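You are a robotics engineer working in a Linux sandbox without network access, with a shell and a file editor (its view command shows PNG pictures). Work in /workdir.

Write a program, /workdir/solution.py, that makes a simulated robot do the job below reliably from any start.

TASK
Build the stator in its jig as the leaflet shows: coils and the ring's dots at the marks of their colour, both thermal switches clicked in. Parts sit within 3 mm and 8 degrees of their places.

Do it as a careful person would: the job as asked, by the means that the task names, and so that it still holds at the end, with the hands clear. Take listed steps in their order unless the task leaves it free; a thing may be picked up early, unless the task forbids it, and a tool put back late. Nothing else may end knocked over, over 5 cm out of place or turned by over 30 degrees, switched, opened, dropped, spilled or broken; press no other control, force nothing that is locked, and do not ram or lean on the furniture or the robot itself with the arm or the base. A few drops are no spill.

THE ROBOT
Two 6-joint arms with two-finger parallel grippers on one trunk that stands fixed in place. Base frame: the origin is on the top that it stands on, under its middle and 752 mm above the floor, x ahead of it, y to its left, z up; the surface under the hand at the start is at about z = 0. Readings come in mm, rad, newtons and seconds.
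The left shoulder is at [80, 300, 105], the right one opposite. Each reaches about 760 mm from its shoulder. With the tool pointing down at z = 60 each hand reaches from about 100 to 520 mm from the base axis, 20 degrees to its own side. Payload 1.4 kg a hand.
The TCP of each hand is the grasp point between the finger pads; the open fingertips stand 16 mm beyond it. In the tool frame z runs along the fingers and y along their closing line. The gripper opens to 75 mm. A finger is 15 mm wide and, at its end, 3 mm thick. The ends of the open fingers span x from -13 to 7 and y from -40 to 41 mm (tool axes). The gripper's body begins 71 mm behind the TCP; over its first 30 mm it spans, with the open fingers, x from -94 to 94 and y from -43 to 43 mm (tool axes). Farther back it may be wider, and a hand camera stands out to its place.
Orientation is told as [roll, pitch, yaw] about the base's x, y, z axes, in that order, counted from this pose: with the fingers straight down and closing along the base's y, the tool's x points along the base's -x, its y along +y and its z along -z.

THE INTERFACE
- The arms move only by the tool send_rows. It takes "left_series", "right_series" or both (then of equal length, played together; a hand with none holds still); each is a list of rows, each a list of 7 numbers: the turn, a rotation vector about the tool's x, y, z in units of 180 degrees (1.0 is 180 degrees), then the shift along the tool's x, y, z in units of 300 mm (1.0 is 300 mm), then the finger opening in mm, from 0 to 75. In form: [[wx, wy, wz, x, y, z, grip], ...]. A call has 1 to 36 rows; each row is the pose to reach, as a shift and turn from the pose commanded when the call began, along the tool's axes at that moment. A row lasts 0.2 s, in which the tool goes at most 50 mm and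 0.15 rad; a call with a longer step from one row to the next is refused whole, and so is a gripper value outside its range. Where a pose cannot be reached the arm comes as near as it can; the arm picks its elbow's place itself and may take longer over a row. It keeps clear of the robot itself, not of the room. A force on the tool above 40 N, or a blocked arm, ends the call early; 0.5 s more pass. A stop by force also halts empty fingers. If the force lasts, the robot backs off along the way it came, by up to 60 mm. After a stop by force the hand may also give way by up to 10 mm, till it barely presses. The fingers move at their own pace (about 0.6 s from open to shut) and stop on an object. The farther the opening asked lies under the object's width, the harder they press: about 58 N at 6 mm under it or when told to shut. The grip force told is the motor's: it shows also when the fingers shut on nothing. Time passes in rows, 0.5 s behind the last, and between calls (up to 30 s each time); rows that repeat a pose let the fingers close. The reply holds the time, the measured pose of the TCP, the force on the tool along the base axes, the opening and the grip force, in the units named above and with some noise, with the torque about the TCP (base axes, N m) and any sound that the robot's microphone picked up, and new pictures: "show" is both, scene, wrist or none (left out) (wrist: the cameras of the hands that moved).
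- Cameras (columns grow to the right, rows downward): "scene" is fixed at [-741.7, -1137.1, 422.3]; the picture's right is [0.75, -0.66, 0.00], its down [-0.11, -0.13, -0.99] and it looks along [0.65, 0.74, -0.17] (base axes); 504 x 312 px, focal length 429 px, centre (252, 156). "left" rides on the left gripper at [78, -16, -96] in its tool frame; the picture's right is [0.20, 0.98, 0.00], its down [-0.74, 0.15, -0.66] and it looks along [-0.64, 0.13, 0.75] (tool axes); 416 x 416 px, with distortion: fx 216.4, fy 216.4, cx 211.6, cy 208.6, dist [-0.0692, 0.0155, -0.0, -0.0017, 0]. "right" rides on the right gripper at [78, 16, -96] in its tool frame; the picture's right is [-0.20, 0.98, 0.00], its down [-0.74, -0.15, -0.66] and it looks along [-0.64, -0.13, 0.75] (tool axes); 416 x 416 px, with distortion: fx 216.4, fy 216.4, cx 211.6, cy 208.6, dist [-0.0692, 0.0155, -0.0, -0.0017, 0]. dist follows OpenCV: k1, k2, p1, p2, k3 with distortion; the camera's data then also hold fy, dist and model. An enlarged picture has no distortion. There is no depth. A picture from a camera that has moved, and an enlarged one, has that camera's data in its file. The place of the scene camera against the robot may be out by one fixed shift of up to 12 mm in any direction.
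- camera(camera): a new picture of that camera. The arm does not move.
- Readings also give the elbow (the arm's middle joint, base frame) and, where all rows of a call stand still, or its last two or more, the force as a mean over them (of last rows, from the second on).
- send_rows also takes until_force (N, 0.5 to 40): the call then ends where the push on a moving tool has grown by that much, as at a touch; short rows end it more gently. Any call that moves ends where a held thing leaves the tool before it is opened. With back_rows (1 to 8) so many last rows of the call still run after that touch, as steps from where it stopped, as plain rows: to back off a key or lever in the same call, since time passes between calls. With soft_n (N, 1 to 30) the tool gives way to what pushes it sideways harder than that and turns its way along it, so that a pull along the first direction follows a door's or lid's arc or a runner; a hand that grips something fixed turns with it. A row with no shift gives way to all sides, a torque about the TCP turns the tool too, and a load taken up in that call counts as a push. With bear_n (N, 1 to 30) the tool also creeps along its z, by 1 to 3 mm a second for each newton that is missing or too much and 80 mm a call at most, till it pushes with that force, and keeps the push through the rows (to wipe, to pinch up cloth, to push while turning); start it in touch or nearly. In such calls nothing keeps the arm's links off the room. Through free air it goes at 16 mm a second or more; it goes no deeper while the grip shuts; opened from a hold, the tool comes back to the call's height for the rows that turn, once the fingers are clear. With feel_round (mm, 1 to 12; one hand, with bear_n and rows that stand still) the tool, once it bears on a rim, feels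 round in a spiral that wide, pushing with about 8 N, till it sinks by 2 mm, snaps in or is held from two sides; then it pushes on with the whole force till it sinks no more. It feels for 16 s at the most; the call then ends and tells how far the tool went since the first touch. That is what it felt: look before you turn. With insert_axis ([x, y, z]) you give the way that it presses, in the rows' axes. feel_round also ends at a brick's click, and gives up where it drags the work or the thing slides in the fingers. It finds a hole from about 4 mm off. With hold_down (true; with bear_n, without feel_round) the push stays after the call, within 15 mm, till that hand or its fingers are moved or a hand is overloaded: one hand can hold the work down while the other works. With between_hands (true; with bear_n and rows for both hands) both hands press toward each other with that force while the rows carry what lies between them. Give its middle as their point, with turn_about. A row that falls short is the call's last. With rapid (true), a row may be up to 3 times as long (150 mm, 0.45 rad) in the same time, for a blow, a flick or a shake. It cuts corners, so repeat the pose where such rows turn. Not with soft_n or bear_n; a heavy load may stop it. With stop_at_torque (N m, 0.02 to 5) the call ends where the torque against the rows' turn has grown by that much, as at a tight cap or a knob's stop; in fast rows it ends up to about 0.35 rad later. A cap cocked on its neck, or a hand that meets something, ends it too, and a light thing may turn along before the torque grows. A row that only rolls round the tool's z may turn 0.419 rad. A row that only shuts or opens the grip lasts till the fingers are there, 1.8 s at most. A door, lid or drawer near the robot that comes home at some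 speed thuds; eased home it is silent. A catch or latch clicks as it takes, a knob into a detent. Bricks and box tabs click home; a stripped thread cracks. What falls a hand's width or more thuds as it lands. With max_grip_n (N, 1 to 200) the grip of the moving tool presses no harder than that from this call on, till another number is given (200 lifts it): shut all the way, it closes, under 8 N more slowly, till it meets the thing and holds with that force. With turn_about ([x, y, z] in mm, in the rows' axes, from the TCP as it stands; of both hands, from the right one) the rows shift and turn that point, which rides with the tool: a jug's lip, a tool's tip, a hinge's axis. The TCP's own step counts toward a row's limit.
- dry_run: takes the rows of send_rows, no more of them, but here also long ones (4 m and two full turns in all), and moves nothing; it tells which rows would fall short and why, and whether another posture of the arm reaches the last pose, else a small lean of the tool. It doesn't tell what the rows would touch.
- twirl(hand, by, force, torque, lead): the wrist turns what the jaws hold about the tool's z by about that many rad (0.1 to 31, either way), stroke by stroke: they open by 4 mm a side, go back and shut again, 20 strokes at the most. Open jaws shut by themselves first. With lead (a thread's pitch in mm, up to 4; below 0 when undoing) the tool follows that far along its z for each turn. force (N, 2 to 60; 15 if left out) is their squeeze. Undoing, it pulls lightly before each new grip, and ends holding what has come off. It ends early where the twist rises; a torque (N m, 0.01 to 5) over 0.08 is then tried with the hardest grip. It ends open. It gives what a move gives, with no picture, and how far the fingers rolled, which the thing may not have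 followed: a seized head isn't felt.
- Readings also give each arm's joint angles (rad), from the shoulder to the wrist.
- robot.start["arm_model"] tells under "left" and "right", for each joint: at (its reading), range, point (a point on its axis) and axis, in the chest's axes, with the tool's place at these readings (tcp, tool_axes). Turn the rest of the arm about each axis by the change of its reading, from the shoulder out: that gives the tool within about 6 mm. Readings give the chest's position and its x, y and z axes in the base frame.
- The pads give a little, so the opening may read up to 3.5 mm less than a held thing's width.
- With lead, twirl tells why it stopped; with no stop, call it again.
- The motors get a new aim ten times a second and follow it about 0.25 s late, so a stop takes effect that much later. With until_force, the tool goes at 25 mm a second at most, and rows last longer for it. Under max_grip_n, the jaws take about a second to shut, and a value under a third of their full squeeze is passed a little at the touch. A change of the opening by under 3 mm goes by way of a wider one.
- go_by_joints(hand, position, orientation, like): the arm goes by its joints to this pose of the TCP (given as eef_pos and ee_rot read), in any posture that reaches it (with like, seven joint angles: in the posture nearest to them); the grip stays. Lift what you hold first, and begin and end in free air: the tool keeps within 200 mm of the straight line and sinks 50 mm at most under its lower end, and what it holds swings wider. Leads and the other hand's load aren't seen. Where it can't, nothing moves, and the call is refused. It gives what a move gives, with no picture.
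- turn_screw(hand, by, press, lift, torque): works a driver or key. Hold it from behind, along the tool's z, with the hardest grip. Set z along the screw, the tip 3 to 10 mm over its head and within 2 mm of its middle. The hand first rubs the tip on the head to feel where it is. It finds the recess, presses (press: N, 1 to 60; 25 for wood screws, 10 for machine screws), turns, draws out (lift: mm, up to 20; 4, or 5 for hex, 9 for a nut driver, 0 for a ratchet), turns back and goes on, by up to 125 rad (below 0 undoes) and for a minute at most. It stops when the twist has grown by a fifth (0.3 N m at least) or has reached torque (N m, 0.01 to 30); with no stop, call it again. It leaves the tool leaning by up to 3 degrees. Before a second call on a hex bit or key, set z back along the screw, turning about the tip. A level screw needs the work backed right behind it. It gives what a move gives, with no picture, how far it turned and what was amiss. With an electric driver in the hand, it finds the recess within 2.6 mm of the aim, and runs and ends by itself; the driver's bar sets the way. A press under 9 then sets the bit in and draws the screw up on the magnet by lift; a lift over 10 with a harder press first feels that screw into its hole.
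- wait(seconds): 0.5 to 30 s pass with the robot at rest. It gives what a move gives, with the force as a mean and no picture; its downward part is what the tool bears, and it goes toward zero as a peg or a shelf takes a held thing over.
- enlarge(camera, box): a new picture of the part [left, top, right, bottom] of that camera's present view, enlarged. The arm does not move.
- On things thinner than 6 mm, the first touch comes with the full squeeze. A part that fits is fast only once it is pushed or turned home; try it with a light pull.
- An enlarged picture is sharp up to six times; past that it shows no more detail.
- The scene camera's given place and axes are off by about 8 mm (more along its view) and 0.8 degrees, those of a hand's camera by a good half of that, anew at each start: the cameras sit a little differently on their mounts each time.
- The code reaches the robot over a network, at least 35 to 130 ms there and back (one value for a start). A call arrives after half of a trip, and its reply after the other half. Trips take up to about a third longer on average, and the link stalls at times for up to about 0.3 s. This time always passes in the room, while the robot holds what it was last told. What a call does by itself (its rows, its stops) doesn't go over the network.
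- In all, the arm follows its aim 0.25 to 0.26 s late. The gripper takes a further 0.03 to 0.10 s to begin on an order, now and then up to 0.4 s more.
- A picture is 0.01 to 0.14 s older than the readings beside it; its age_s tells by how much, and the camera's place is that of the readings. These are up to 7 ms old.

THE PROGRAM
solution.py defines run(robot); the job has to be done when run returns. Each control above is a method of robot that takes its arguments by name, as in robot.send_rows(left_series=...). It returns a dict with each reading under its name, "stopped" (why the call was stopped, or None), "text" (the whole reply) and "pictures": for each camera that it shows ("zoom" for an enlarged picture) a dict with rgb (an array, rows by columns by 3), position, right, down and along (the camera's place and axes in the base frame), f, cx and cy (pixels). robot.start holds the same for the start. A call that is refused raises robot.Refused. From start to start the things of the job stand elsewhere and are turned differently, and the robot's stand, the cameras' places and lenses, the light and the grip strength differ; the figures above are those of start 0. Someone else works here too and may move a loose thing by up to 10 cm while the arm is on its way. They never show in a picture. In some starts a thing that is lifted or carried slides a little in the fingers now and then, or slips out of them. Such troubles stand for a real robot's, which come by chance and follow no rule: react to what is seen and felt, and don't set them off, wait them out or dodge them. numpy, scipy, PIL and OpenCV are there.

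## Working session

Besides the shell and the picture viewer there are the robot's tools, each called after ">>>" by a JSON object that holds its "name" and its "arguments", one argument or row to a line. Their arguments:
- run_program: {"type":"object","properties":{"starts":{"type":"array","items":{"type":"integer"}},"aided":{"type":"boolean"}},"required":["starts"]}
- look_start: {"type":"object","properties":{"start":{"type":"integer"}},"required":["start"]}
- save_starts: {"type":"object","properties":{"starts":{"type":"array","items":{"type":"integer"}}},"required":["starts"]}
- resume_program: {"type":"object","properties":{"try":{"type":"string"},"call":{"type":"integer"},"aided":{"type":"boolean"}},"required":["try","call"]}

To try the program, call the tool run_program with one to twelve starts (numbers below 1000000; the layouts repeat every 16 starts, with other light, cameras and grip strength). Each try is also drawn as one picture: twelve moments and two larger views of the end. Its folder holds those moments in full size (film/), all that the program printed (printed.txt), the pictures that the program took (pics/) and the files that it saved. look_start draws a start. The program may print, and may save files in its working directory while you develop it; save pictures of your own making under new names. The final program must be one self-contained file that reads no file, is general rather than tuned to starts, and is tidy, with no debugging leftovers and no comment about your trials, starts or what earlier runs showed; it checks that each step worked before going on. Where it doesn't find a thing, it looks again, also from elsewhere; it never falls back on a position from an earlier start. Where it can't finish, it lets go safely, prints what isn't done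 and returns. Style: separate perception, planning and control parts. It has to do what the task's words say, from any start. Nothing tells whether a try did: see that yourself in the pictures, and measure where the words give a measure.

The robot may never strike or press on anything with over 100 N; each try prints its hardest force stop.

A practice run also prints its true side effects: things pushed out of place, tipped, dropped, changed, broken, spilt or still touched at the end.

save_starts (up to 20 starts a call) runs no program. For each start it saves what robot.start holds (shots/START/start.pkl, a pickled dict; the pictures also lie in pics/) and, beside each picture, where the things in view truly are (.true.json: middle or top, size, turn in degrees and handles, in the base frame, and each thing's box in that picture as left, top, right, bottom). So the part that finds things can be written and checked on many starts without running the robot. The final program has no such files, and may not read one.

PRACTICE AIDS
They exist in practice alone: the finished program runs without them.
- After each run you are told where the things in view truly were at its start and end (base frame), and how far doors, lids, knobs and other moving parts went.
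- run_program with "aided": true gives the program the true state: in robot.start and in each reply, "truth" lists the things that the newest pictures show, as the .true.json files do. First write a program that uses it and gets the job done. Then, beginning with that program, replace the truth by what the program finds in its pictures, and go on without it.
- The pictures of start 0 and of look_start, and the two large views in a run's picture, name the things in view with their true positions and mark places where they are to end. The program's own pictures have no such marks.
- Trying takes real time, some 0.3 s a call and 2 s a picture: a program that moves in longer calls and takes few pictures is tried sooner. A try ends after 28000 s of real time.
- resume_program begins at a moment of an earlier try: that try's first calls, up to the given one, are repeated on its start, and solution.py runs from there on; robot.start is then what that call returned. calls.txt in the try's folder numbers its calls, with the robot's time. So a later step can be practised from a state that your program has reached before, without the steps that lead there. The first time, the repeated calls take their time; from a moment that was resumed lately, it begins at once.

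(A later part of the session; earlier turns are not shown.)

```bash
cd /workdir && cat src/a_geometry.py src/b_shapes.py
```

```text
"""Builds the stator in its jig: yoke, six coils, six wedges, link ring, two thermal switches.

Lengths are in mm, angles in rad, poses are 4 x 4 matrices. The world frame lies close to the
robot's base frame, with the bench top at z = 0. The file has these parts: geometry, shapes,
arm model, perception, planning, control, and the job itself.
"""
import contextlib
import functools
import itertools

import cv2
import numpy as np
from scipy.sparse.csgraph import dijkstra
from scipy.spatial import ConvexHull
from scipy.spatial.transform import Rotation

# ======================================================================================
# Geometry
# ======================================================================================

X, Y, Z = np.eye(3)
DEG = np.pi / 180
DOWN = np.diag([-1.0, 1.0, -1.0])  # the tool's axes with the fingers straight down


def unit(v):
    return v / (np.linalg.norm(v, axis=-1, keepdims=True) + 1e-12)


def skew(a):
    return np.array([[0, -a[2], a[1]], [a[2], 0, -a[0]], [-a[1], a[0], 0]])


def spin(axis, angle):
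    k = skew(axis)
    return np.eye(3) + np.sin(angle) * k + (1 - np.cos(angle)) * k @ k


def frame(rotation=np.eye(3), position=(0, 0, 0)):
    pose = np.eye(4)
    pose[:3, :3], pose[:3, 3] = rotation, position
    return pose


def shift(x=0.0, y=0.0, z=0.0):
    return frame(position=(x, y, z))


def turn(axis, angle, about=np.zeros(3)):
    rotation = spin(axis, angle)
    return frame(rotation, about - rotation @ about)


def inverse(pose):
    return frame(pose[:3, :3].T, -pose[:3, :3].T @ pose[:3, 3])


def apply(pose, points):
    return np.asarray(points) @ pose[:3, :3].T + pose[:3, 3]


def from_twist(twist):
    """Pose from a shift and a rotation vector."""
    return frame(Rotation.from_rotvec(twist[3:]).as_matrix(), twist[:3])


def to_twist(pose):
    return np.r_[pose[:3, 3], Rotation.from_matrix(pose[:3, :3]).as_rotvec()]


def lever(pose, point):
    """Maps a small twist in the axes of a pose to the shift of a point and a turn, in world axes."""
    rotation = pose[:3, :3]
    return np.block([[rotation, -skew(point - pose[:3, 3]) @ rotation], [np.zeros((3, 3)), rotation]])


def heading(pose):
    return np.arctan2(pose[1, 0], pose[0, 0])


def apart(a, b):
    """Distance of two points seen from above."""
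    return np.hypot(a[0] - b[0], a[1] - b[1])


def angle_between(a, b):
    return np.arccos(np.clip((np.sum(a[:3, :3] * b[:3, :3]) - 1) / 2, -1, 1))


def tipped(start, end):
    """The least rotation that takes one direction to another."""
    return Rotation.align_vectors([end], [start])[0].as_matrix()


def certainty(*spreads):
    """Information matrix of independent errors."""
    return np.diag(1 / np.square(np.array(spreads, float)))


# ======================================================================================
# Shapes: every thing is a set of painted convex solids
# ======================================================================================

PAINTS = {  # usual colour, and how far its tint strays (see tint)
    'bench': ((146, 132, 108), (.025, .025, .25)), 'plate': ((48, 48, 48), (.04, .04, .25)),
    'red': ((161, 41, 43), (.2, .08, .25)), 'yellow': ((194, 157, 36), (.05, .22, .22)),
    'blue': ((40, 66, 145), (.14, .12, .25)), 'white': ((190, 184, 168), (.03, .035, .3)),
    'steel': ((72, 71, 66), (.04, .04, .45)), 'iron': ((64, 61, 57), (.05, .05, .4)),
    'copper': ((94, 41, 13), (.15, .2, .3)), 'brass': ((110, 85, 35), (.2, .3, .4)),
    'green': ((58, 119, 94), (.15, .06, .35)), 'black': ((42, 43, 43), (.06, .06, .4)),
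    'orange': ((185, 88, 40), (.08, .1, .2)), 'tin': ((101, 91, 74), (.04, .04, .25)),
    'finger': ((66, 66, 68), (.04, .04, .3))}
PAINT_NAMES = list(PAINTS)
ALBEDO, STRAY = np.array(list(PAINTS.values()), np.float32).transpose(1, 0, 2)
CREASED = np.isin(PAINT_NAMES, ('red', 'yellow', 'blue', 'white', 'iron', 'black', 'orange'))  # their folds show
COLOURS = ('red', 'yellow', 'blue')
PLATE_TOP = 8.0
MARK_RADIUS = 72.0
FINGERTIP = 14.0  # from the TCP to the end of the fingers


class Body:
    """Solids given as (corners, paint, spacing of the edge samples or 0 for none)."""

    def __init__(self, solids):
        self.corners = np.vstack([corners for corners, _, _ in solids])
        self.centre = (self.corners.min(0) + self.corners.max(0)) / 2
        self.radius = np.linalg.norm(self.corners - self.centre, axis=1).max()
        self.solids, samples, outline = [], [], [self.corners]
        for corners, paint, spacing in solids:
            planes = ConvexHull(corners).equations
            planes = planes[np.unique(planes.round(5) + 0.0, axis=0, return_index=True)[1]]
            middle = corners.mean(0)
            self.solids.append((planes, PAINT_NAMES.index(paint), middle,
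                                np.linalg.norm(corners - middle, axis=1).max()))
            if spacing:
                samples += self._edge_samples(corners, planes, spacing)
            outline += [sample[0] for sample in self._edge_samples(corners, planes, 2 * spacing or self.radius / 12)]
        self.outline = np.unique(np.vstack(outline).round(), axis=0, return_index=True)[1]
        self.outline = np.vstack(outline)[self.outline]
        samples = np.array(samples).reshape(-1, 4, 3)
        self.points, self.tangents, self.faces = samples[:, 0], samples[:, 1], samples[:, 2:]

    @staticmethod
    def _edge_samples(corners, planes, spacing):
        on = abs(corners @ planes[:, :3].T + planes[:, 3]) < 2e-3
        is_decal = np.ptp(corners[:, 2]) < 0.2
        samples = []
        for i, j in zip(*np.nonzero(np.triu(on.astype(int) @ on.T == 2, 1))):
            edge = corners[j] - corners[i]
            length = np.linalg.norm(edge)
            if length < 0.8 or is_decal and corners[i, 2] < corners[:, 2].max():
                continue
            count = max(1, round(length / spacing))
            samples += [[corners[i] + edge * (k + 0.5) / count, edge / length, *planes[on[i] & on[j], :3]]
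                        for k in range(count)]
        return samples

    def clearance(self, points, limit):
        """Lower bound of the distance from the points to the body, at most the limit."""
        points = points[np.linalg.norm(points - self.centre, axis=1) < self.radius + limit]
        if not len(points):
            return limit
        return min(limit, *((points @ planes[:, :3].T + planes[:, 3]).max(1).min() for planes, *_ in self.solids))


def prism(outline, bottom, top):
    return np.array([[x, y, z] for z in (bottom, top) for x, y in outline], float)


def box(x0, x1, y0, y1, z0, z1):
    return prism([(x0, y0), (x1, y0), (x1, y1), (x0, y1)], z0, z1)


def taper(x0, half0, x1, half1, z0, z1):
    return prism([(x0, -half0), (x1, -half1), (x1, half1), (x0, half0)], z0, z1)


def circle(radius, count, x=0.0):
    angles = np.arange(count) * 2 * np.pi / count
    return np.c_[x + radius * np.cos(angles), radius * np.sin(angles)]


def turned(corners, degrees):
    return corners @ spin(Z, degrees * DEG).T


@functools.cache
def jig_body(marks):
    """Origin on the plate's top; mark k lies at k * 60 degrees."""
    solids = [(box(-81.1, 81.1, -81.1, 81.1, -PLATE_TOP, 0), 'plate', 0),
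              (np.vstack([prism(circle(18.5, 24), 0, 33), prism(circle(16.5, 24), 33, 35)[24:]]), 'steel', 0)]
    for k, colour in enumerate(marks):
        solids += [(turned(prism(circle(7.5, 20, MARK_RADIUS), 0, 0.05), 60 * k), colour, 3),
                   (turned(box(44.7, 50.9, -5, 5, 0, 9), 60 * k + 30), 'iron', 0)]
    block = np.vstack([box(51.5, 60, -17, 17, 0, 17.5), box(53.5, 58, -15, 15, 17.5, 19.5)[4:]])
    return Body(solids + [(turned(block, angle), 'white', 0) for angle in (60, 180, 300)])


def yoke_body():
    """A hexagonal ring with a dovetail slot in the middle of each side."""
    slope, corner = np.tan(30 * DEG), (55 * np.cos(30 * DEG), 27.5)
    back = [(46, -46 * slope), (corner[0], -corner[1]), (51, -21.7), (51, 21.7), corner, (46, 46 * slope)]
    cheeks = [[(40, s * 4.6), (46, s * 6.75), (46, s * 46 * slope), (40, s * 40 * slope)] for s in (1, -1)]
    return Body([(turned(prism(outline, 0, 28), 60 * k), 'iron', 3) for k in range(6) for outline in [back] + cheeks])


def coil_body(colour):
    """Origin under the tab, x toward the dovetail."""
    winding = np.vstack([taper(-5.95, 9.27, 10.4, 18.22, 3.1, 42.9), taper(-5.95, 6.17, 10.4, 15.12, 0, 46)])
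    return Body([(winding, 'copper', 2), (box(11, 11.2, -17.37, 17.37, 4, 42.2), colour, 4),
                 (taper(11.2, 3.9, 17.4, 6.23, 9.4, 37.1), 'iron', 1.5),
                 (taper(-8.97, 7.6, -5.95, 9.27, 9.4, 37.1), 'iron', 2),
                 (box(-8.96, 8.96, -5.96, 5.96, 44.8, 57.7), colour, 1), (box(-1, 6.95, -0.9, 0.9, 57.7, 63), 'brass', 1.5)])


@functools.cache
def ring_body(marks):
    outer, inner = circle(41, 24), circle(15, 24)
    solids = [(prism([inner[k], outer[k], outer[k - 1], inner[k - 1]], 11, 16), 'green', 5) for k in range(24)]
    solids += [(turned(piece, 60 * k + 30), 'green', 0) for k in range(6)
               for piece in (taper(13.5, 7.8, 37.5, 21.6, 6, 11), taper(13.5, 7.8, 16, 9.2, 0, 6))]
    solids += [(turned(prism(circle(5.23, 16, 33), 16, 16.05), 60 * k), c, 2) for k, c in enumerate(marks)]
    walls = [box(20.6, 23.63, -11.4, 11.4, 16, 24), box(32.37, 35.4, -11.4, 11.4, 16, 24),
             box(23.63, 32.37, 8.38, 11.4, 16, 24), box(23.63, 32.37, -11.4, -8.38, 16, 24)]
    return Body(solids + [(turned(wall, angle), 'black', 2) for angle in (90, 270) for wall in walls])


def finger_body(side):
    levels = [(FINGERTIP, -4.6, 6.75, -0.15, 2.86), (-11.8, -28, 6.9, 0.65, 7.15), (-55, -64.5, 6.6, 3.1, 25.25)]
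    rings = [[(x, side * y, z) for x in (x0, x1) for y in (y0, y1)] for z, x0, x1, y0, y1 in levels]
    return Body([(np.array(a + b), 'finger', spacing) for a, b, spacing in zip(rings, rings[1:], (1.5, 3))])


YOKE = yoke_body()
COILS = {colour: coil_body(colour) for colour in COLOURS}
WEDGE = Body([(np.vstack([box(-12.1, 12.1, -2.34, 2.34, 2, 57.4), box(-10.6, 10.6, -2.34, 2.34, 0, 2)[:4]]), 'white', 1)])
SWITCH = Body([(box(-7.9, 7.9, -3.95, 3.95, 0, 12.7), 'tin', 2.5), (box(-7.9, 7.9, -3.95, 3.95, 12.7, 23.2), 'orange', 1)])
RACK = Body([(box(-19.9, 19.9, -125, 125, 0, 3.3), 'plate', 5), (box(-18.7, 18.7, -105, 105, 3.3, 18.6), 'plate', 5)])
RACK_SLOTS = [shift(0, 36 * k - 90, 4) for k in range(6)]
FINGERS = {side: finger_body(side) for side in (1, -1)}
PALM = Body([(box(-93, 7, -62, 62, -101, -55), 'finger', 0)])
CAMERA_ARM = [(5, -150), (5, -110), (87, -84), (105, -112), (85, -142)]
WRIST = Body([(np.array([(x, y, z) for x, z in CAMERA_ARM for y in (-42, 42)], float), 'finger', 0),
              (box(-90, 7, -45, 45, -250, -101), 'finger', 0)])
MAST = Body([(prism(circle(50, 12), 0, 77), 'steel', 0),
             (np.vstack([prism(circle(20, 8, 10), 77, 77), prism(circle(20, 8, -162), 500, 500)]), 'steel', 0)])
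PARKED_ARM = Body([(box(-65, 65, -50, 50, 60, 440), 'finger', 0), (box(65, 290, -70, 70, 125, 470), 'finger', 0)])


def hand_scene(tool, opening):
    """The hand as (body, pose) pairs, fingers first."""
    return [(body, tool @ shift(y=side * opening / 2)) for side, body in FINGERS.items()] + [(PALM, tool)]


def hand_bulk(tool, opening):
    return hand_scene(tool, opening) + [(WRIST, tool)]


def gap(movers, others, limit):
    """Least distance between two lists of (body, pose) pairs, at most the limit."""
    for (a, pose_a), (b, pose_b) in itertools.product(movers, others):
        between = inverse(pose_b) @ pose_a
        if np.linalg.norm(apply(between, a.centre) - b.centre) < a.radius + b.radius + limit:
            limit = b.clearance(apply(between, a.outline), limit)
            limit = a.clearance(apply(inverse(between), b.outline), limit)
    return limit


def lowest(scene):
    return min(apply(pose, body.corners)[:, 2].min() for body, pose in scene)


def highest(scene):
    return max(apply(pose, body.corners)[:, 2].max() for body, pose in scene)


def cast(scene, origin, rays):
    """Casts unit rays into a scene of (body, pose) pairs over the bench: range, paint, normal, index."""
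    reach, paints = np.full(len(rays), 1e4), np.zeros(len(rays), int)
    normals, owners = np.tile(Z, (len(rays), 1)), np.full(len(rays), -1)

    def toward(directions, centre, radius):
        gap = centre @ centre - radius ** 2
        return directions @ centre > np.sqrt(gap) if gap > 0 else np.ones(len(directions), bool)

    for index, (body, pose) in enumerate(scene):
        start, local = (origin - pose[:3, 3]) @ pose[:3, :3], rays @ pose[:3, :3]
        near = np.nonzero(toward(local, body.centre - start, body.radius))[0]
        local = local[near]
        for planes, paint, middle, radius in body.solids if len(near) else ():
            aimed = toward(local, middle - start, radius)
            if not aimed.any():
                continue
            slopes = local[aimed] @ planes[:, :3].T + 1e-12
            ranges = -(planes[:, :3] @ start + planes[:, 3]) / slopes
            entries = np.where(slopes < 0, ranges, -1e9)
            entry, chosen = entries.max(1), near[aimed]
            hit = (entry < np.where(slopes > 0, ranges, 1e9).min(1)) & (entry > 0) & (entry < reach[chosen])
            chosen = chosen[hit]
            reach[chosen], paints[chosen], owners[chosen] = entry[hit], paint, index
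            normals[chosen] = planes[entries[hit].argmax(1), :3] @ pose[:3, :3].T
    return reach, paints, normals, owners
```

```bash
cd /workdir && cat src/c_arm.py
```

```text
# ======================================================================================
# Arm model: nominal kinematics, and the true arm as calibrated against the jig
# ======================================================================================

SIDES = {'left': 1.0, 'right': -1.0}
JOINT_LOW = np.array([-2.583, -1.535, 0.035, -1.535, 0.035, -2.059])
JOINT_HIGH = np.array([3.019, 2.059, 3.054, 1.535, 3.106, 2.059])
JOINT_REFERENCE = np.array([0, 0, 1, 1, 1, 0]) * np.pi / 2


def shoulder(side):
    return np.array([60, 300 * SIDES[side], 105.0])


def chain(side, joints):
    """Nominal tool pose, and a point on each joint's axis and its direction."""
    sign, y = SIDES[side], 300 * SIDES[side]
    points = np.array([[60, y, 64], [80, y, 105], [80, y, 369], [325, y, 429], [325, y, 355], [325, y, 319.7]])
    axes = np.array([-sign * Z, Y, Y, Y, sign * X, sign * Z])
    motion = np.eye(4)
    for k, angle in enumerate(joints - JOINT_REFERENCE):
        step = turn(axes[k], angle, points[k])
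        points[k], axes[k] = apply(motion, points[k]), motion[:3, :3] @ axes[k]
        motion = motion @ step
    return motion @ frame(DOWN, (281, y, 188.75)), points, axes


def forward(side, joints):
    return chain(side, joints)[0]


def backward(side, tool):
    """Nominal joint angles for a tool pose, or None beyond the reach."""
    sign = SIDES[side]
    wrist = apply(tool, (-44, 0, -166.25)) - shoulder(side)
    bearing = np.arctan2(wrist[1], wrist[0])
    local = spin(Z, -bearing) @ tool[:3, :3]
    sway, pitch = np.arcsin(np.clip(local[1, 2], -1, 1)), np.arctan2(-local[0, 2], -local[2, 2])
    across = (spin(Y, pitch) @ spin(X, sway)).T @ local[:, 0]
    out, up = np.hypot(wrist[0], wrist[1]) - 20 + 74 * np.sin(pitch), wrist[2] + 74 * np.cos(pitch)
    upper, fore, span = 264.0, np.hypot(245, 60), np.hypot(out, up)
    if span > upper + fore - 1:
        return None
    bend = np.arccos(np.clip((span ** 2 - upper ** 2 - fore ** 2) / (2 * upper * fore), -1, 1))
    lift = np.arctan2(out, up) - np.arctan2(fore * np.sin(bend), upper + fore * np.cos(bend))
    elbow = bend + np.arctan2(60, 245)
    return np.array([(-sign * bearing - JOINT_LOW[0]) % (2 * np.pi) + JOINT_LOW[0], lift, elbow,
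                     pitch + np.pi - lift - elbow, np.pi / 2 + sign * sway, sign * np.arctan2(-across[1], -across[0])])


def room(joints):
    """Distance to the nearest joint limit."""
    return -1.0 if joints is None else min((joints - JOINT_LOW).min(), (JOINT_HIGH - joints).min())


def self_gap(joints, opening):
    """How far hand and forearm, taken as balls, are from where the robot stops them short of its own body."""
    def from_rod(a, b):
        share = np.clip((centres - a) @ (b - a) / np.sum((b - a) ** 2), 0, 1)
        return np.linalg.norm(centres - a - share[:, None] * (b - a), axis=1) - radii

    tool, points, _ = chain('left', joints)  # the right arm is its mirror image
    balls = np.array([[0, opening / 2, -2, 25], [0, -opening / 2, -2, 25], [-6, 49, -62, 33], [-3, -50, -63, 30],
                      [83, -19, -120, 30], [-45, 0, -74, 77], [-54, 0, -180, 48]])
    centres = np.vstack([apply(tool, balls[:, :3]), np.linspace(points[3], points[2], 6)])
    radii = np.r_[balls[:, 3], np.full(6, 54)]
    from_base = np.maximum(abs(abs(centres - (60, 0, 0)) - (0, 300, 0)) - (23, 89, 58), 0)
    return min((np.linalg.norm(from_base, axis=1) - radii).min(), from_rod(points[1], points[2])[:len(balls)].min() - 31,
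               from_rod(np.zeros(3), 40 * Z).min() - 46, from_rod(42 * X, 500 * Z - 162 * X).min() - 17,
               from_rod(shoulder('right'), shoulder('right') + (-15, 5, 265)).min() - 40)


def gravity_torques(side, joints):
    tool, points, axes = chain(side, joints)
    centres = np.array([(points[1] + points[2]) / 2, (points[2] + points[3]) / 2, points[3], apply(tool, (-40, 0, -110))])
    weights = 9.81e-3 * np.array([1.47, 0.98, 0.8, 0.9]) * (np.array([1, 2, 3, 5]) >= np.arange(6)[:, None])
    moments = weights @ centres - weights.sum(1)[:, None] * points
    return (np.cross(moments, -Z) * axes).sum(1)


class ArmModel:
    """Where the camera and the fingers truly are at given joint readings.

    Five groups of six errors: base pose, joint zeros, sag per N m, play, and camera mount.
    """
    EXPECTED = np.r_[0, 0, 0, 0, -0.9 * DEG, np.zeros(7), np.array([0, .045, .07, .33, .85, 0, -.175, -.03, -.012, -.02, -.06, -.05]) * DEG,
                     np.zeros(6)]
    SPREAD = np.r_[3, 3, 3, .015, .015, 1e-4, np.full(6, 0.04),
                   np.array([1e-3, .02, .03, .12, .2, .03, .025, .02, .01, .01, .02, .02]) * DEG, 1, 1, 1.5, .005, .005, .005]

    def __init__(self, side, nominal_mount):
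        self.side, self.nominal_mount = side, nominal_mount
        self.mount = nominal_mount  # the camera in the frame of the fingers
        self.errors = self.EXPECTED.copy()

    def _base(self):
        pivot = shift(*shoulder(self.side))
        return pivot @ from_twist(self.errors[:6]) @ inverse(pivot)

    def _loads(self, joints, lead):
        return np.array([np.ones(6), gravity_torques(self.side, joints), np.tanh(400 * lead) * np.ones(6)])

    def _bend(self, joints, lead):
        return (self.errors[6:24].reshape(3, 6) * self._loads(joints, lead)).sum(0)

    def camera(self, joints, lead=0.0):
        """lead: how far the joints' commands lie ahead of their readings."""
        flange = self._base() @ forward(self.side, joints + self._bend(joints, lead))
        return flange @ self.mount @ from_twist(self.errors[24:])

    def tool(self, joints, lead=0.0):
        return self.camera(joints, lead) @ inverse(self.mount)

    def joints(self, tool):
        """Joint readings that put the fingers at a true pose, or None beyond the reach."""
        flange = tool @ self.mount @ inverse(self.mount @ from_twist(self.errors[24:]))
        joints = backward(self.side, inverse(self._base()) @ flange)
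        return None if joints is None else joints - self._bend(joints, 0.0)

    def sensitivity(self, joints, lead, point):
        """How a point that rides with the camera shifts and turns with each error."""
        base = self._base()
        _, points, axes = chain(self.side, joints + self._bend(joints, lead))
        points, axes = apply(base, points), axes @ base[:3, :3].T
        by_joint = np.c_[np.cross(axes, point - points), axes].T
        return np.hstack([lever(base @ shift(*shoulder(self.side)), point),
                          *(by_joint * load for load in self._loads(joints, lead)),
                          lever(self.camera(joints, lead), point)])


def calibrate(models, sightings, jig):
    """Fits both arms' errors and the jig's place to sightings of the jig; returns its pose.

    A sighting is (side, joints, lead, jig pose in the camera's frame, information of that pose).
    """
    size = len(ArmModel.EXPECTED)
    columns = {side: slice(3 + k * size, 3 + (k + 1) * size) for k, side in enumerate(models)}
    prior = certainty(1e3, 1e3, 10, *np.tile(ArmModel.SPREAD, len(models)))
    for _ in range(4):
        normal = prior.copy()
        pull = prior @ np.r_[0, 0, 0, np.concatenate([model.EXPECTED - model.errors for model in models.values()])]
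        for side, joints, lead, in_camera, information in sightings:
            seen = models[side].camera(joints, lead) @ in_camera
            misfit = to_twist(inverse(jig) @ seen)
            slope = np.zeros((6, len(pull)))
            slope[[0, 1, 5], [0, 1, 2]] = -1
            slope[:, columns[side]] = lever(jig, jig[:3, 3]).T @ models[side].sensitivity(joints, lead, seen[:3, 3])
            weight = np.linalg.inv(np.linalg.inv(information) + np.diag(np.square([.25, .25, .2, .0012, .0012, .001])))
            weight /= np.sqrt(1 + misfit @ weight @ misfit / 20)
            normal += slope.T @ weight @ slope
            pull -= slope.T @ weight @ misfit
        step = np.linalg.solve(normal, pull)
        jig = jig @ shift(step[0], step[1]) @ turn(Z, step[2])
        for side, model in models.items():
            model.errors += step[columns[side]]
    return jig
```

```bash
cd /workdir && cat src/d_perception.py
```

```text
# ======================================================================================
# Perception
# ======================================================================================

class Picture:
    """A white-balanced picture with the true pose of its camera."""

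    def __init__(self, data, pose, balance):
        self.rgb = data['rgb'].astype(np.float32) * np.float32(balance)
        self.pose, self.eye = pose, pose[:3, 3]
        self.f, self.middle = data['f'], np.array([data['cx'], data['cy']]) - 0.5
        self.distortion = np.array(data.get('dist', np.zeros(5)), float)
        self.size = np.array(self.rgb.shape[1::-1])

    def project(self, points):
        """Pixels of world points; points behind or far beside the camera land far outside."""
        local = apply(inverse(self.pose), points)
        ahead = np.hypot(local[..., 0], local[..., 1]) < 1.7 * local[..., 2]
        x, y = (local[..., k] / np.where(ahead, local[..., 2], 1e9) for k in (0, 1))
        k1, k2, p1, p2, k3 = self.distortion
        r2 = x * x + y * y
        gain = 1 + r2 * (k1 + r2 * (k2 + r2 * k3))
        bent = np.stack([x * gain + 2 * p1 * x * y + p2 * (r2 + 2 * x * x),
                         y * gain + p1 * (r2 + 2 * y * y) + 2 * p2 * x * y], -1)
        return np.where(ahead[..., None], bent * self.f + self.middle, -1e4)

    def inside(self, pixels, margin=0.0):
        return ((pixels >= margin) & (pixels <= self.size - 1 - margin)).all(-1)

    def rays(self, pixels):
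        flat = (np.asarray(pixels, float).reshape(-1, 1, 2) - self.middle) / self.f
        flat = cv2.undistortPointsIter(flat, np.eye(3), self.distortion, None, None, (3, 20, 1e-6))[:, 0]
        return unit(np.c_[flat, np.ones(len(flat))]) @ self.pose[:3, :3].T

    def on_level(self, pixels, height):
        rays = self.rays(pixels)
        return self.eye + rays * ((height - self.eye[2]) / np.minimum(rays[:, 2:], -1e-3))

    def scale(self, point):
        """Pixels per mm at a point."""
        return self.f / max(20.0, (point - self.eye) @ self.pose[:3, 2])

    def sample(self, pixels):
        pixels = pixels.astype(np.float32)
        return cv2.remap(self.rgb, pixels[..., 0], pixels[..., 1], cv2.INTER_LINEAR, borderMode=cv2.BORDER_REPLICATE)


def camera_reading(data):
    left, _, right = np.linalg.svd(np.array([data['right'], data['down'], data['along']]).T)
    return frame(left @ right, data['position'])


def white_balance(pictures):
    """Channel gains that give the bench, which fills most of the upper part of a view, its usual colour."""
    pixels = np.vstack([data['rgb'][:170:4, ::4].reshape(-1, 3) for data in pictures]).astype(float)
    bench = np.median(pixels, axis=0)
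    for _ in range(3):
        bench = np.median(pixels[abs(np.log((pixels + 5) / (bench + 5))).max(1) < 0.35], axis=0)
    return ALBEDO[0] / bench


def colour_masks(rgb):
    hue, saturation, value = cv2.split(cv2.cvtColor(rgb, cv2.COLOR_RGB2HSV))
    vivid = (saturation > 0.52) & (value > 50)
    return {'red': vivid & ((hue < 8) | (hue > 335)), 'orange': vivid & (hue >= 8) & (hue < 30) & (value > 95),
            'yellow': vivid & (hue > 36) & (hue < 64) & (saturation > 0.6), 'blue': vivid & (hue > 214) & (hue < 250),
            'green': (saturation > 0.3) & (value > 45) & (hue > 125) & (hue < 178),
            'dark': (value < 72) & (saturation < 0.35) | (value < 140) & (saturation < 0.19),
            'white': (value > 150) & (saturation < 0.18), 'pale': (value > 115) & (saturation < 0.18),
            'bench': (value > 85) & (value < 215) & (saturation > 0.19) & (saturation < 0.4) & (hue > 20) & (hue < 60)}


def blobs(picture, mask, height, least, most, known=()):
    """Pixel and place of each patch of a mask whose area (mm^2) lies within the bounds.

    A patch is taken to lie at some height above the bench, or above the known thing that it shows on.
    """
    _, _, stats, centres = cv2.connectedComponentsWithStats(mask.astype(np.uint8))
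    found = []
    for count, pixel in zip(stats[1:, cv2.CC_STAT_AREA], centres[1:]):
        if count >= 10:
            sight = picture.rays(pixel)[0]
            ground = picture.eye[2] + cast(known, picture.eye, sight[None])[0][0] * sight[2]
            point = picture.on_level(pixel, max(height, ground + height / 2 if ground < 90 else 0))[0]
            if sight[2] < -0.35 and least < count / picture.scale(point) ** 2 * (sight @ picture.pose[:3, 2]) < most:
                found.append((pixel, point))
    return found


# ---- Fitting a body's edges to a picture ----

def visible_edges(picture, scene, count):
    """Edge samples of the first bodies of a scene that show with contrast: point, pixel, normal, step in colour."""
    samples = []
    for body, pose in scene[:count]:
        facing = np.einsum('nij,nj->ni', body.faces, body.points - apply(inverse(pose), picture.eye)).min(1) < 0
        samples.append(np.stack([apply(pose, body.points), body.tangents @ pose[:3, :3].T])[:, facing])
    samples = np.concatenate(samples, axis=1)
    points, tangents = samples[:, picture.inside(picture.project(samples[0]), 4)]
    sights = unit(points - picture.eye)
    across = np.cross(sights, tangents)
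    aside = unit(across) / picture.f
    reach, paints, normals, _ = cast(scene, picture.eye, np.vstack([sights, unit(sights + aside), unit(sights - aside)]))
    (_, one, other), (_, face, next_face) = np.split(paints, 3), np.split(normals, 3)
    steps = ALBEDO[one] - ALBEDO[other]
    faint = np.linalg.norm(steps, axis=1) < 45  # which side is brighter then depends on the light
    steps[faint] = ALBEDO[one[faint]]
    keep = ((reach[:len(points)] > np.linalg.norm(points - picture.eye, axis=1) - 0.3) & (np.linalg.norm(across, axis=1) > 0.25)
            & ((one != other) | CREASED[one] & ((face * next_face).sum(1) < 0.5)))
    points, pixels = points[keep], picture.project(points[keep])
    along = picture.project(points + 0.1 * tangents[keep]) - pixels
    normals = unit(along[:, ::-1] * (1, -1))
    normals *= np.sign(((picture.project(points + 0.1 * across[keep]) - pixels) * normals).sum(1))[:, None]
    return points, pixels, normals, steps[keep], faint[keep]


def edge_profiles(picture, pixels, normals, steps, faint, span):
    """Offsets along the normals within a span of pixels; at each, the strength of the expected step in colour and its likeness."""
    offsets = np.arange(-np.ceil(2 * span) - 6, np.ceil(2 * span) + 7) / 2
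    line = pixels[:, None] + normals[:, None] * offsets[:, None]
    profile = sum(picture.sample(line + side * normals[:, None, ::-1] * (1, -1)) for side in (-1, 0, 1)) / 3
    taps = np.arange(-4, 5)
    kernel = taps * np.exp(-taps ** 2 / 5.0)
    slope = np.lib.stride_tricks.sliding_window_view(profile, 9, axis=1) @ (2 * kernel / abs(kernel).sum())
    strength = np.einsum('nsc,nc->ns', slope, unit(steps))
    strength[faint] = abs(strength[faint])
    return offsets[4:-4], strength, strength / (np.linalg.norm(slope, axis=2) + 1e-6)


def seek_edges(picture, pixels, normals, steps, faint, span):
    """Offset along each normal, within a span of pixels, of the expected step in colour, and its strength."""
    offsets, strength, likeness = edge_profiles(picture, pixels, normals, steps, faint, span)
    offsets, likeness = offsets[1:-1], likeness[:, 1:-1]
    before, here, after = strength[:, :-2], strength[:, 1:-1], strength[:, 2:]
    merit = ((here >= before) & (here > after) & (likeness > 0.5)) * here * likeness * np.exp(-0.75 * (offsets / span) ** 2)
    best = np.arange(len(pixels)), merit.argmax(1)
    finer = (before[best] - after[best]) / np.minimum(before[best] - 2 * here[best] + after[best], -1e-6)
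    return offsets[best[1]] + np.clip(finer / 4, -0.5, 0.5), np.where(merit[best] > 0, here[best], 0)


def edge_slopes(picture, origin, points, pixels, normals):
    """How far each edge sample moves along its normal (pixels) with a twist in the axes of an origin."""
    slope = np.stack([((picture.project(points + 0.01 * axis) - pixels) * normals).sum(1) / 0.01 for axis in origin[:3, :3].T], 1)
    return np.c_[slope, np.cross(apply(inverse(origin), points), slope)]


def fit_edges(views, prior, spans):
    """Finds the small motion that lays bodies onto their edges in the pictures.

    A view is (picture, origin, moving bodies posed in that origin, other bodies). Each pass searches
    one span (mm). Returns the motion in the origin's axes, its information and the share of edges met.
    """
    twist, information, share = np.zeros(6), prior, 0.0
    for span in spans:
        rows = []
        for picture, origin, movers, others in views:
            origin = origin @ from_twist(twist)
            scene = [(body, origin @ pose) for body, pose in movers] + others
            points, pixels, normals, steps, faint = visible_edges(picture, scene, len(movers))
            if len(points) < 5:
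                continue
            scale = picture.scale(points.mean(0))
            width = max(1.5, span * scale)
            offset, strength = seek_edges(picture, pixels, normals, steps, faint, width)
            rows.append(np.c_[edge_slopes(picture, origin, points, pixels, normals), offset, strength,
                              np.where(faint, 0.3, 1), np.tile((width, np.hypot(0.3, 0.07 * scale)), (len(points), 1))])
        if not rows:
            return np.eye(4), prior, 0.0
        rows = np.vstack(rows)
        slopes, (offsets, strengths, worth, widths, slack) = rows[:, :6], rows[:, 6:].T
        trust = worth * np.minimum(strengths / 12, 1) / slack ** 2 * min(1.0, 80 * len(views) / worth.sum())
        step = np.zeros(6)
        for divisor in (2, 3, 4, 5, 5):
            weights = trust / (1 + ((offsets - slopes @ step) * divisor / widths) ** 2) * np.minimum(1, 3 / widths)
            information = prior + (slopes.T * weights) @ slopes
            step = np.linalg.solve(information, (slopes.T * weights) @ offsets - prior @ twist)
        twist = to_twist(from_twist(twist) @ from_twist(step))
        share = np.average((strengths > 2.5) & (abs(offsets - slopes @ step) < 3 * slack), weights=worth)
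    return from_twist(twist), information, share


def edge_merits(view, twists):
    """For each edge sample of a view and each of some twists: how far it moves (mm), and how clear an edge it meets.

    Also returns what each sample counts for.
    """
    picture, origin, movers, others = view
    points, pixels, normals, steps, faint = visible_edges(picture, [(body, origin @ pose) for body, pose in movers] + others, len(movers))
    if len(points) < 5:
        return np.zeros((1, len(twists))), np.zeros((1, len(twists))), np.ones(1)
    moves, scale = edge_slopes(picture, origin, points, pixels, normals) @ twists.T, picture.scale(points.mean(0))
    offsets, strength, likeness = edge_profiles(picture, pixels, normals, steps, faint, min(abs(moves).max(), 20 * scale) + 1)
    merit = np.float32(np.tanh(np.maximum(strength, 0) / 20) * likeness ** 2)
    merit = sum(share * cv2.dilate(merit, np.ones((1, 2 * int(2 * slack * scale) + 1))) for share, slack in ((0.6, 0.7), (0.4, 0.3)))
    index = np.clip(2 * (moves - offsets[0]) + 0.5, 0, len(offsets) - 1).astype(int)
    return moves / scale, np.take_along_axis(merit, index, 1), np.where(faint, 0.3, 1)


def search_edges(view, twists, prior, shyness=0.008):
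    """Like fit_edges for one view, but tries each of some twists first; returns the motion and the share."""
    picture, origin, movers, others = view
    moves, merits, worth = edge_merits(view, twists)
    merits, results = worth @ merits, [(np.eye(4), 0.0)]
    while len(results) < 5 and merits.any():
        best = merits.argmax()
        start = from_twist(twists[best])
        motion, _, share = fit_edges([(picture, origin @ start, movers, others)], prior, (1.5, 1, 0.7, 0.6))
        results.append((start @ motion, share))
        merits[abs(moves - moves[:, [best]]).mean(0) < 0.7] = 0
    return max(results, key=lambda entry: entry[1] - shyness * np.sqrt(to_twist(entry[0]) @ prior @ to_twist(entry[0])))


def find_slip(view, may_have_turned):
    """How a held body has moved between the pads: not at all, unless a slide or a turn explains the picture clearly better."""
    slides, turns = twist_grid(np.arange(-5, 9.1, 0.5), np.arange(-12, 12.1) * DEG).T
    twists = np.outer(slides, np.r_[unit(-view[1][2, :3] * (1, 0, 1)), 0, 0, 0]) + np.outer(turns, np.r_[0, 0, 0, Y])
    moves, merits, worth = edge_merits(view, twists)
    weights = worth * (np.ptp(moves[:, turns == 0], axis=1) > 3.5)
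    merits = weights @ merits / (weights.sum() + 1)
    tolls = 0.15 * (slides != 0) + 0.005 * abs(slides) + (0.1 if may_have_turned else 0.3) * (turns != 0) + 0.3 * abs(turns)
    best = (merits - tolls).argmax()
    print('   slips', weights.sum(), '%.2f' % merits[tolls == 0][0], *('%.2f %.1f %d' % (merits[k], slides[k], turns[k] / DEG) for k in ((merits - 9 * abs(turns)).argmax(), merits.argmax())), 'SLID' * bool(tolls[best]))  #dbg
    return from_twist(twists[best])


def twist_grid(*ranges):
    return np.array(list(itertools.product(*map(np.atleast_1d, ranges))), float)


# ---- Matching a body's colours to a picture ----

def tint(rgb):
    """Red against green, blue against green, and brightness, each as a logarithm."""
    level = np.log(rgb + 20)
    return np.stack([level[..., 0] - level[..., 1], level[..., 2] - level[..., 1], level.mean(-1)], -1)


def paint_evidence(tints, paint, behind):
    """How much better a paint explains each pixel than the paint that would else show there, from -1 to 1."""
    def likeness(k):
        return np.exp(-np.square((tints - tint(ALBEDO[k])) / STRAY[k]).sum(-1) / 8)
    return likeness(paint) - likeness(behind)


def match_poses(picture, bodies, poses, point, span, others):
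    """Slides each pose of some bodies over the picture, up to a span (mm) round a point.

    Returns (merit, pose) pairs, the best first; the poses keep their height.
    """
    centre = np.mean([apply(pose, body.centre) for body, pose in bodies], axis=0)
    radius = max(np.linalg.norm(apply(pose, body.centre) - centre) + body.radius for body, pose in bodies)
    cell = min(radius / 20, 2.5)
    half, extra = int(radius / cell) + 2, int(span / cell) + 1
    sight = unit(point - picture.eye)
    right = unit(np.cross(picture.pose[:3, 1], sight))
    steps = np.arange(-half - extra, half + extra + 1) * cell
    grid = point + steps[None, :, None] * right + steps[:, None, None] * np.cross(sight, right)
    pixels, rays = picture.project(grid), unit(grid - picture.eye)
    reach, behind = (found.reshape(grid.shape[:2]) for found in cast(others, picture.eye, rays.reshape(-1, 3))[:2])
    free, tints = (reach > np.linalg.norm(point - picture.eye) - 10) & picture.inside(pixels), tint(picture.sample(pixels))
    evidence = {paint: np.float32(paint_evidence(tints, paint, behind) - 0.1) * free
                for paint in {paint for body, _ in bodies for _, paint, *_ in body.solids}}
< truncated lines 263-277 >
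...nt, angle=14 * DEG):
    """The first few poses of some matches that differ in their turn."""
    poses = []
    for _, pose in matches:
        if len(poses) < count and all(angle_between(pose, other) > angle for other in poses):
            poses.append(pose)
    return poses


def colour_agreement(picture, bodies, others):
    """How well the bodies' paints show where they should (up to 1), and the share of them that is in sight."""
    corners = np.vstack([apply(pose, body.corners) for body, pose in bodies])
    centre = corners.mean(0)
    sight = unit(centre - picture.eye)
    right = unit(np.cross(picture.pose[:3, 1], sight))
    steps = np.linspace(-1, 1, 40) * np.linalg.norm(corners - centre, axis=1).max()
    grid = (centre + steps[None, :, None] * right + steps[:, None, None] * np.cross(sight, right)).reshape(-1, 3)
    rays, pixels = unit(grid - picture.eye), picture.project(grid)
    reach, paints, _, owners = cast(bodies, picture.eye, rays)
    beyond, behind, _, _ = cast(others, picture.eye, rays)
    shown = (owners >= 0) & picture.inside(pixels) & (reach <= beyond)
    if shown.sum() < 10:
        return 0.0, 0.0
    evidence = paint_evidence(tint(picture.sample(pixels[None, shown])[0]), paints[shown], behind[shown])
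    ideal = paint_evidence(tint(ALBEDO[paints[shown]]), paints[shown], behind[shown])
    return evidence.sum() / max(ideal.sum(), 0.2 * shown.sum()), shown.sum() / np.sum(owners >= 0)


ON_THE_LEVEL, ANYHOW = certainty(10, 10, .4, .0015, .0015, .3), certainty(10, 10, 10, .25, .25, .25)


def settle(pictures, bodies, pose, others, prior, spans=(3, 2, 1.2, 0.8, 0.6), least_shown=0.5):
    """Refines the pose of some bodies; returns it and how sure it is (0 to 1), by their edges and their colours."""
    origin = shift(*apply(pose, bodies[0][0].centre))
    movers = [(body, inverse(origin) @ pose @ own) for body, own in bodies]
    motion, _, share = fit_edges([(picture, origin, movers, picture.hand + others) for picture in pictures], prior, spans)
    pose = origin @ motion @ inverse(origin) @ pose
    placed = [(body, pose @ own) for body, own in bodies]
    agreement, shown = np.array([colour_agreement(picture, placed, picture.hand + others) for picture in pictures]).T
    return pose, share * np.clip(agreement @ shown / (shown.sum() + 1e-6) / 0.55, 0, 1) * min(1, shown.max() / least_shown)


def locate(picture, bodies, poses, point, span, others, least_shown=0.5):
    """The pose, among some on the bench, in which bodies show near a point, and how sure that is."""
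    poses = best_distinct(match_poses(picture, bodies, poses, point, span, picture.hand + others), 4)
    return max((settle([picture], bodies, pose, others, ON_THE_LEVEL, least_shown=least_shown) for pose in poses), key=lambda entry: entry[1])


def locate_anyhow(pictures, body, resting_poses, most_tilt, point, others):
    """The pose of a body that may lie or lean in any way near a point, from two pictures, and how sure that is."""
    def tumbled(picture):
        turns = Rotation.random(1200, random_state=0).as_matrix()
        poses = [frame(rotation, point - rotation @ body.centre) for rotation in turns if rotation[2, 2] >= np.cos(most_tilt)]
        for spread, count in ((9 * DEG, 12), (4 * DEG, 8)):
            poses = best_distinct(match_poses(picture, bodies, poses, point, 40, picture.hand + others), count, 2 * spread)
            poses += [pose @ turn(unit(error), np.linalg.norm(error), body.centre) for pose in poses for error in errors * spread]
        return poses

    def refined(pose, first, second):
        pose, sureness = settle([first], bodies, pose, others, ANYHOW)
        if sureness < 0.25:
            return pose, 0.0
        origin = shift(*apply(pose, body.centre))
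        depths = np.c_[np.outer(np.arange(-25, 25, 0.7), unit(origin[:3, 3] - first.eye)), np.zeros((72, 3))]
        view = second, origin, [(body, inverse(origin) @ pose)], second.hand + others
        motion, _ = search_edges(view, depths, certainty(8, 8, 8, .03, .03, .03))
        pose, sureness = settle(pictures, bodies, origin @ motion @ inverse(origin) @ pose, others, ANYHOW, (2, 1.2, 0.8, 0.6))
        return pose, sureness * (-3 < gap([(body, pose)], others, lowest([(body, pose)])) < 4)

    bodies, errors = [(body, np.eye(4))], np.random.default_rng(0).normal(size=(20, 3))
    pose, sureness = None, 0.0
    for poses_for in (lambda picture: resting_poses, tumbled):
        for first, second in itertools.permutations(pictures):
            matches = match_poses(first, bodies, poses_for(first), point, 40, first.hand + others)
            results = [refined(start, first, second) for start in best_distinct(matches, 5)]
            pose, sureness = max([(pose, sureness)] + results, key=lambda entry: entry[1])
        if sureness > 0.7:
            break
    if sureness:
        down = max((-rest[2, :3] for rest in resting_poses), key=lambda down: -pose[2, :3] @ down)
        if -pose[2, :3] @ down > np.cos(5 * DEG):
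            level = pose @ shift(*body.centre) @ frame(tipped(down, -pose[2, :3])) @ shift(*-body.centre)
            pose, sureness = max((pose, sureness - 0.06), settle(pictures, bodies, level, others, ON_THE_LEVEL), key=lambda entry: entry[1])
    return pose, sureness


def by_its_nose(pictures, pose):
    """Of the two poses in which a fallen wedge covers the same place, that in which its cut corners show darker than the square ones."""
    def brightness(pose):
        corners = (box(-11.6, 11.6, 0, 0, 0.6, 0.6) + 2.3 * Y * np.sign(apply(inverse(pose), picture.eye)[1]) for picture in pictures)
        return sum(picture.sample(picture.project(apply(pose, spots))[None]).sum() for picture, spots in zip(pictures, corners))

    return pose if pose[2, 2] > 0.9 else min(pose, pose @ turn(Y, np.pi, WEDGE.centre), key=brightness)


def locate_over_seat(pictures, body, seat, most_lift, others):
    """The pose of a body that may sit in a seat or stand straight above it, and how sure that is."""
    lifts, results = twist_grid(0, 0, np.arange(-1, most_lift, 0.5), 0, 0, 0), []
    for picture in pictures:
        motion, _ = search_edges((picture, seat, [(body, np.eye(4))], picture.hand + others), lifts, certainty(1, 1, 3, .01, .01, .02))
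        results.append(settle(pictures, [(body, np.eye(4))], seat @ motion, others, certainty(1, 1, 2, .01, .01, .02), (1, 0.6), 0.12))
    return max(results, key=lambda entry: entry[1])


# ---- The jig, the hand and the leaflet ----

def mark_hexagons(picture):
    """Poses and mark colours of what looks like the jig's ring of six marks, the fullest first."""
    masks = colour_masks(picture.rgb)
    spots = [(k, pixel, point) for k, colour in enumerate(COLOURS)
             for pixel, point in blobs(picture, masks[colour], PLATE_TOP, 50, 290)]
    marks = prism(circle(MARK_RADIUS, 6), 0, 0)[:6]
    found = {}
    for (first, _, a), (second, _, b) in itertools.permutations(spots, 2):
        if first == second or abs(apart(a, b) / MARK_RADIUS - 1) > 0.25:
            continue
        centre = a + spin(Z, 60 * DEG) @ (b - a)
        colours = [(first + k * (second - first)) % 3 for k in range(6)]
        pairs = [(k, n) for k in range(6) for n, (colour, _, point) in enumerate(spots)
                 if colour == colours[k] and apart(point, centre + turned(a - centre, 60 * k)) < 16]
        if len({k for k, _ in pairs}) == len(pairs) >= 4:
            pose = shift(*centre) @ turn(Z, np.arctan2(*(a - centre)[1::-1]))
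            found[frozenset(n for _, n in pairs)] = pairs, pose, tuple(COLOURS[colour] for colour in colours)
    for pairs, pose, colours in sorted(found.values(), key=lambda entry: -len(entry[0]))[:4]:
        local, pixels = marks[[k for k, _ in pairs]], np.array([spots[n][1] for _, n in pairs])
        for _ in range(5):
            now = picture.project(apply(pose, local))
            slope = np.stack([(picture.project(apply(pose @ from_twist(1e-3 * axis), local)) - now).ravel() / 1e-3
                              for axis in np.eye(6)], 1)
            step = np.linalg.solve(slope.T @ slope + certainty(30, 30, 10, .05, .05, .3), slope.T @ (pixels - now).ravel())
            pose = pose @ from_twist(step)
        if pose[2, 2] > np.cos(15 * DEG) and abs(pose[2, 3] - PLATE_TOP) < 45:
            yield pose, colours


def find_jig(picture, expected=None):
    """(sureness, pose, mark colours, information) of the empty jig in a picture, or None.

    expected: its pose and mark colours as far as they are known.
    """
    results = []
    for pose, colours in mark_hexagons(picture):
        for k in range(6):
            marks, start = colours[k:] + colours[:k], pose @ turn(Z, 60 * k * DEG)
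            if marks[0] == 'red' and (expected is None or marks == expected[1] and angle_between(start, expected[0]) < 30 * DEG):
                view = picture, start, [(jig_body(marks), np.eye(4))], picture.hand
                motion, information, share = fit_edges([view], certainty(10, 10, 10, .1, .1, .1), (3, 1.5, 0.7, 0.5))
                agreement, _ = colour_agreement(picture, [(jig_body(marks), start @ motion)], picture.hand)
                if share > 0.6:
                    results.append((share * agreement, start @ motion, marks, information))
    return max(results, key=lambda entry: entry[0], default=None)


def fit_mount(pictures, mount):
    """The camera's pose in the frame of the fingers, from pictures of them."""
    views = [(picture, picture.pose @ inverse(mount), hand_scene(np.eye(4), picture.opening), []) for picture in pictures]
    motion, _, _ = fit_edges(views, certainty(5, 5, 5, .006, .006, .006), (10, 8, 6, 4, 3, 2, 1.2, 0.8, 0.8))
    return inverse(motion) @ mount


def find_leaflet(pictures):
    """The leaflet as a tent on the line where white meets the bench: (body, pose), or None."""
    feet = []
    for picture in pictures:
        masks = colour_masks(picture.rgb)
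        white = cv2.morphologyEx(np.uint8(masks['white']), cv2.MORPH_OPEN, np.ones((5, 5)))
        rim = cv2.dilate(white, np.ones((3, 3))) > white
        rows, columns = np.nonzero(rim & (cv2.dilate(np.uint8(masks['bench']), np.ones((5, 5))) > 0))
        if len(rows):
            points = picture.on_level(np.c_[columns, rows], 0)
            nearer = picture.project(points - 12 * unit((points - picture.eye) * (1, 1, 0)))
            nearer = np.clip(nearer, 0, picture.size - 1).astype(int)
            points = points[masks['bench'][nearer[:, 1], nearer[:, 0]], :2]
            feet.append(np.unique((points / 3).round(), axis=0) * 3)
    feet = np.vstack(feet + [np.zeros((0, 2))])
    feet = feet[(np.hypot(*feet.T) > 330) & (np.hypot(*feet.T) < 850)]
    best = 40, None, None
    for angle in np.arange(-90, 90, 1.5) * DEG:
        out = feet @ (np.cos(angle), np.sin(angle))
        counts = np.convolve(np.histogram(out, np.arange(340, 760, 4))[0], np.ones(3), 'same')
        if counts.max() > best[0]:
            best = counts.max(), angle, 342 + 4 * counts.argmax()
    if best[1] is None:
        return None
    pose = turn(Z, best[1]) @ shift(best[2])
    local = apply(inverse(pose), np.c_[feet, np.zeros(len(feet))])
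    low, high = np.percentile(local[abs(local[:, 0]) < 6, 1], (1, 99))
    tent = [(x, y, z) for x, z in ((0, 0), (96, 268), (193, 0)) for y in (min(low, high - 425), max(high, low + 425))]
    return Body([(np.array(tent), 'white', 0)]), pose


# ---- Loose things ----

def dark_outlines(picture, hand):
    """Places where the yoke or the wedge rack may stand: ('yoke' or 'rack', point, heading)."""
    steps = np.arange(-520, 521, 5.0)
    grid = picture.eye * (1, 1, 0) + np.stack([*np.meshgrid(steps, steps), np.full((len(steps),) * 2, 15)], -1)
    pixels, rays = picture.project(grid), unit(grid - picture.eye)
    seen = picture.inside(pixels) & (rays[..., 2] < -0.42)
    seen[seen] = cast(hand, picture.eye, rays[seen])[3] < 0
    masks = colour_masks(picture.sample(pixels))
    x, y = np.meshgrid(steps[72:-72], steps[72:-72])

    def share(mask, region, unseen):
        return cv2.filter2D(np.float32(np.where(seen, mask, unseen)), -1, np.float32(region / region.sum()),
                            borderType=cv2.BORDER_CONSTANT)

    radius = np.hypot(x, y)
    merits = [('yoke', 0.0, share(masks['dark'], abs(radius - 47) < 7, 0.4) - share(masks['dark'], abs(radius - 80) < 12, 0.2)
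               - 0.3 * share(masks['dark'], radius < 18, 0.5))]
    for angle in np.arange(0, 180, 7.5) * DEG:
        across, along = abs(x * np.cos(angle) + y * np.sin(angle)), abs(y * np.cos(angle) - x * np.sin(angle))
        bar = (across < 18) & (along < 120)
        merits.append(('rack', angle, share(masks['dark'] | masks['white'], bar, 0.4)
                       - share(masks['dark'], (across < 60) & (along < 150) & ((across > 30) | (along > 130)), 0.2)
                       - np.maximum(share(masks['white'], bar, 0) - 0.35, 0) * 2))
    for kind in ('yoke', 'rack'):
        _, angle, merit = max((entry for entry in merits if entry[0] == kind), key=lambda entry: entry[2].max())
        if merit.max() > 0.5:
            yield kind, grid[np.unravel_index(merit.argmax(), merit.shape)], angle


def colour_patches(picture, known):
    """Places where a colour shows that the known things do not explain: (kind of part, point, no heading)."""
    masks = colour_masks(picture.rgb)
    masks['green'] = cv2.morphologyEx(np.uint8(masks['green']), cv2.MORPH_CLOSE, np.ones((3, 3))) > 0
    coarse = np.stack(np.meshgrid(*(np.arange(0.5, size, 2) for size in picture.size)), -1)
    paints = np.uint8(cast(known, picture.eye, picture.rays(coarse))[1].reshape(coarse.shape[:2]))
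    paints = cv2.resize(paints, tuple(picture.size), interpolation=cv2.INTER_NEAREST)
    masks['pale'] &= cv2.blur(np.float32(masks['bench'] | (paints > 0)), (41, 41)) > 0.4  # the floor is pale too
    signs = [('ring', 'green', ['green'], 14, 500, 6000), ('switch', 'orange', ['orange', 'copper', 'red', 'yellow', 'brass'], 12, 35, 450),
             ('wedge', 'pale', ['white', 'steel', 'finger'], 12, 60, 2200)]
    found = []
    for kind, mask, alike, *bounds in signs + [(colour, colour, [colour], 30, 90, 2000) for colour in COLOURS]:
        explained = cv2.dilate(np.uint8(np.isin(paints, [PAINT_NAMES.index(name) for name in alike])), np.ones((5, 5)))
        found += [(kind, point, None) for _, point in blobs(picture, masks[mask] & (explained == 0), *bounds, known)]
    return found


def is_vacant(picture, point, radius, others):
    """Whether nothing but bench shows round a point."""
    spots = point * (1, 1, 0) + np.vstack([prism(circle(share * radius, 24), 0, 0)[:24] for share in (0.2, 0.4, 0.6, 0.8, 1)])
    pixels = picture.project(spots)
    shown = picture.inside(pixels) & (cast(others, picture.eye, unit(spots - picture.eye))[3] < 0)
    strange = (abs(tint(picture.sample(pixels[None])[0]) - tint(ALBEDO[0])) > (0.12, 0.12, 0.75)).any(1)
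    return np.sum(strange & shown) <= 8 + 0.1 * shown.sum()
```

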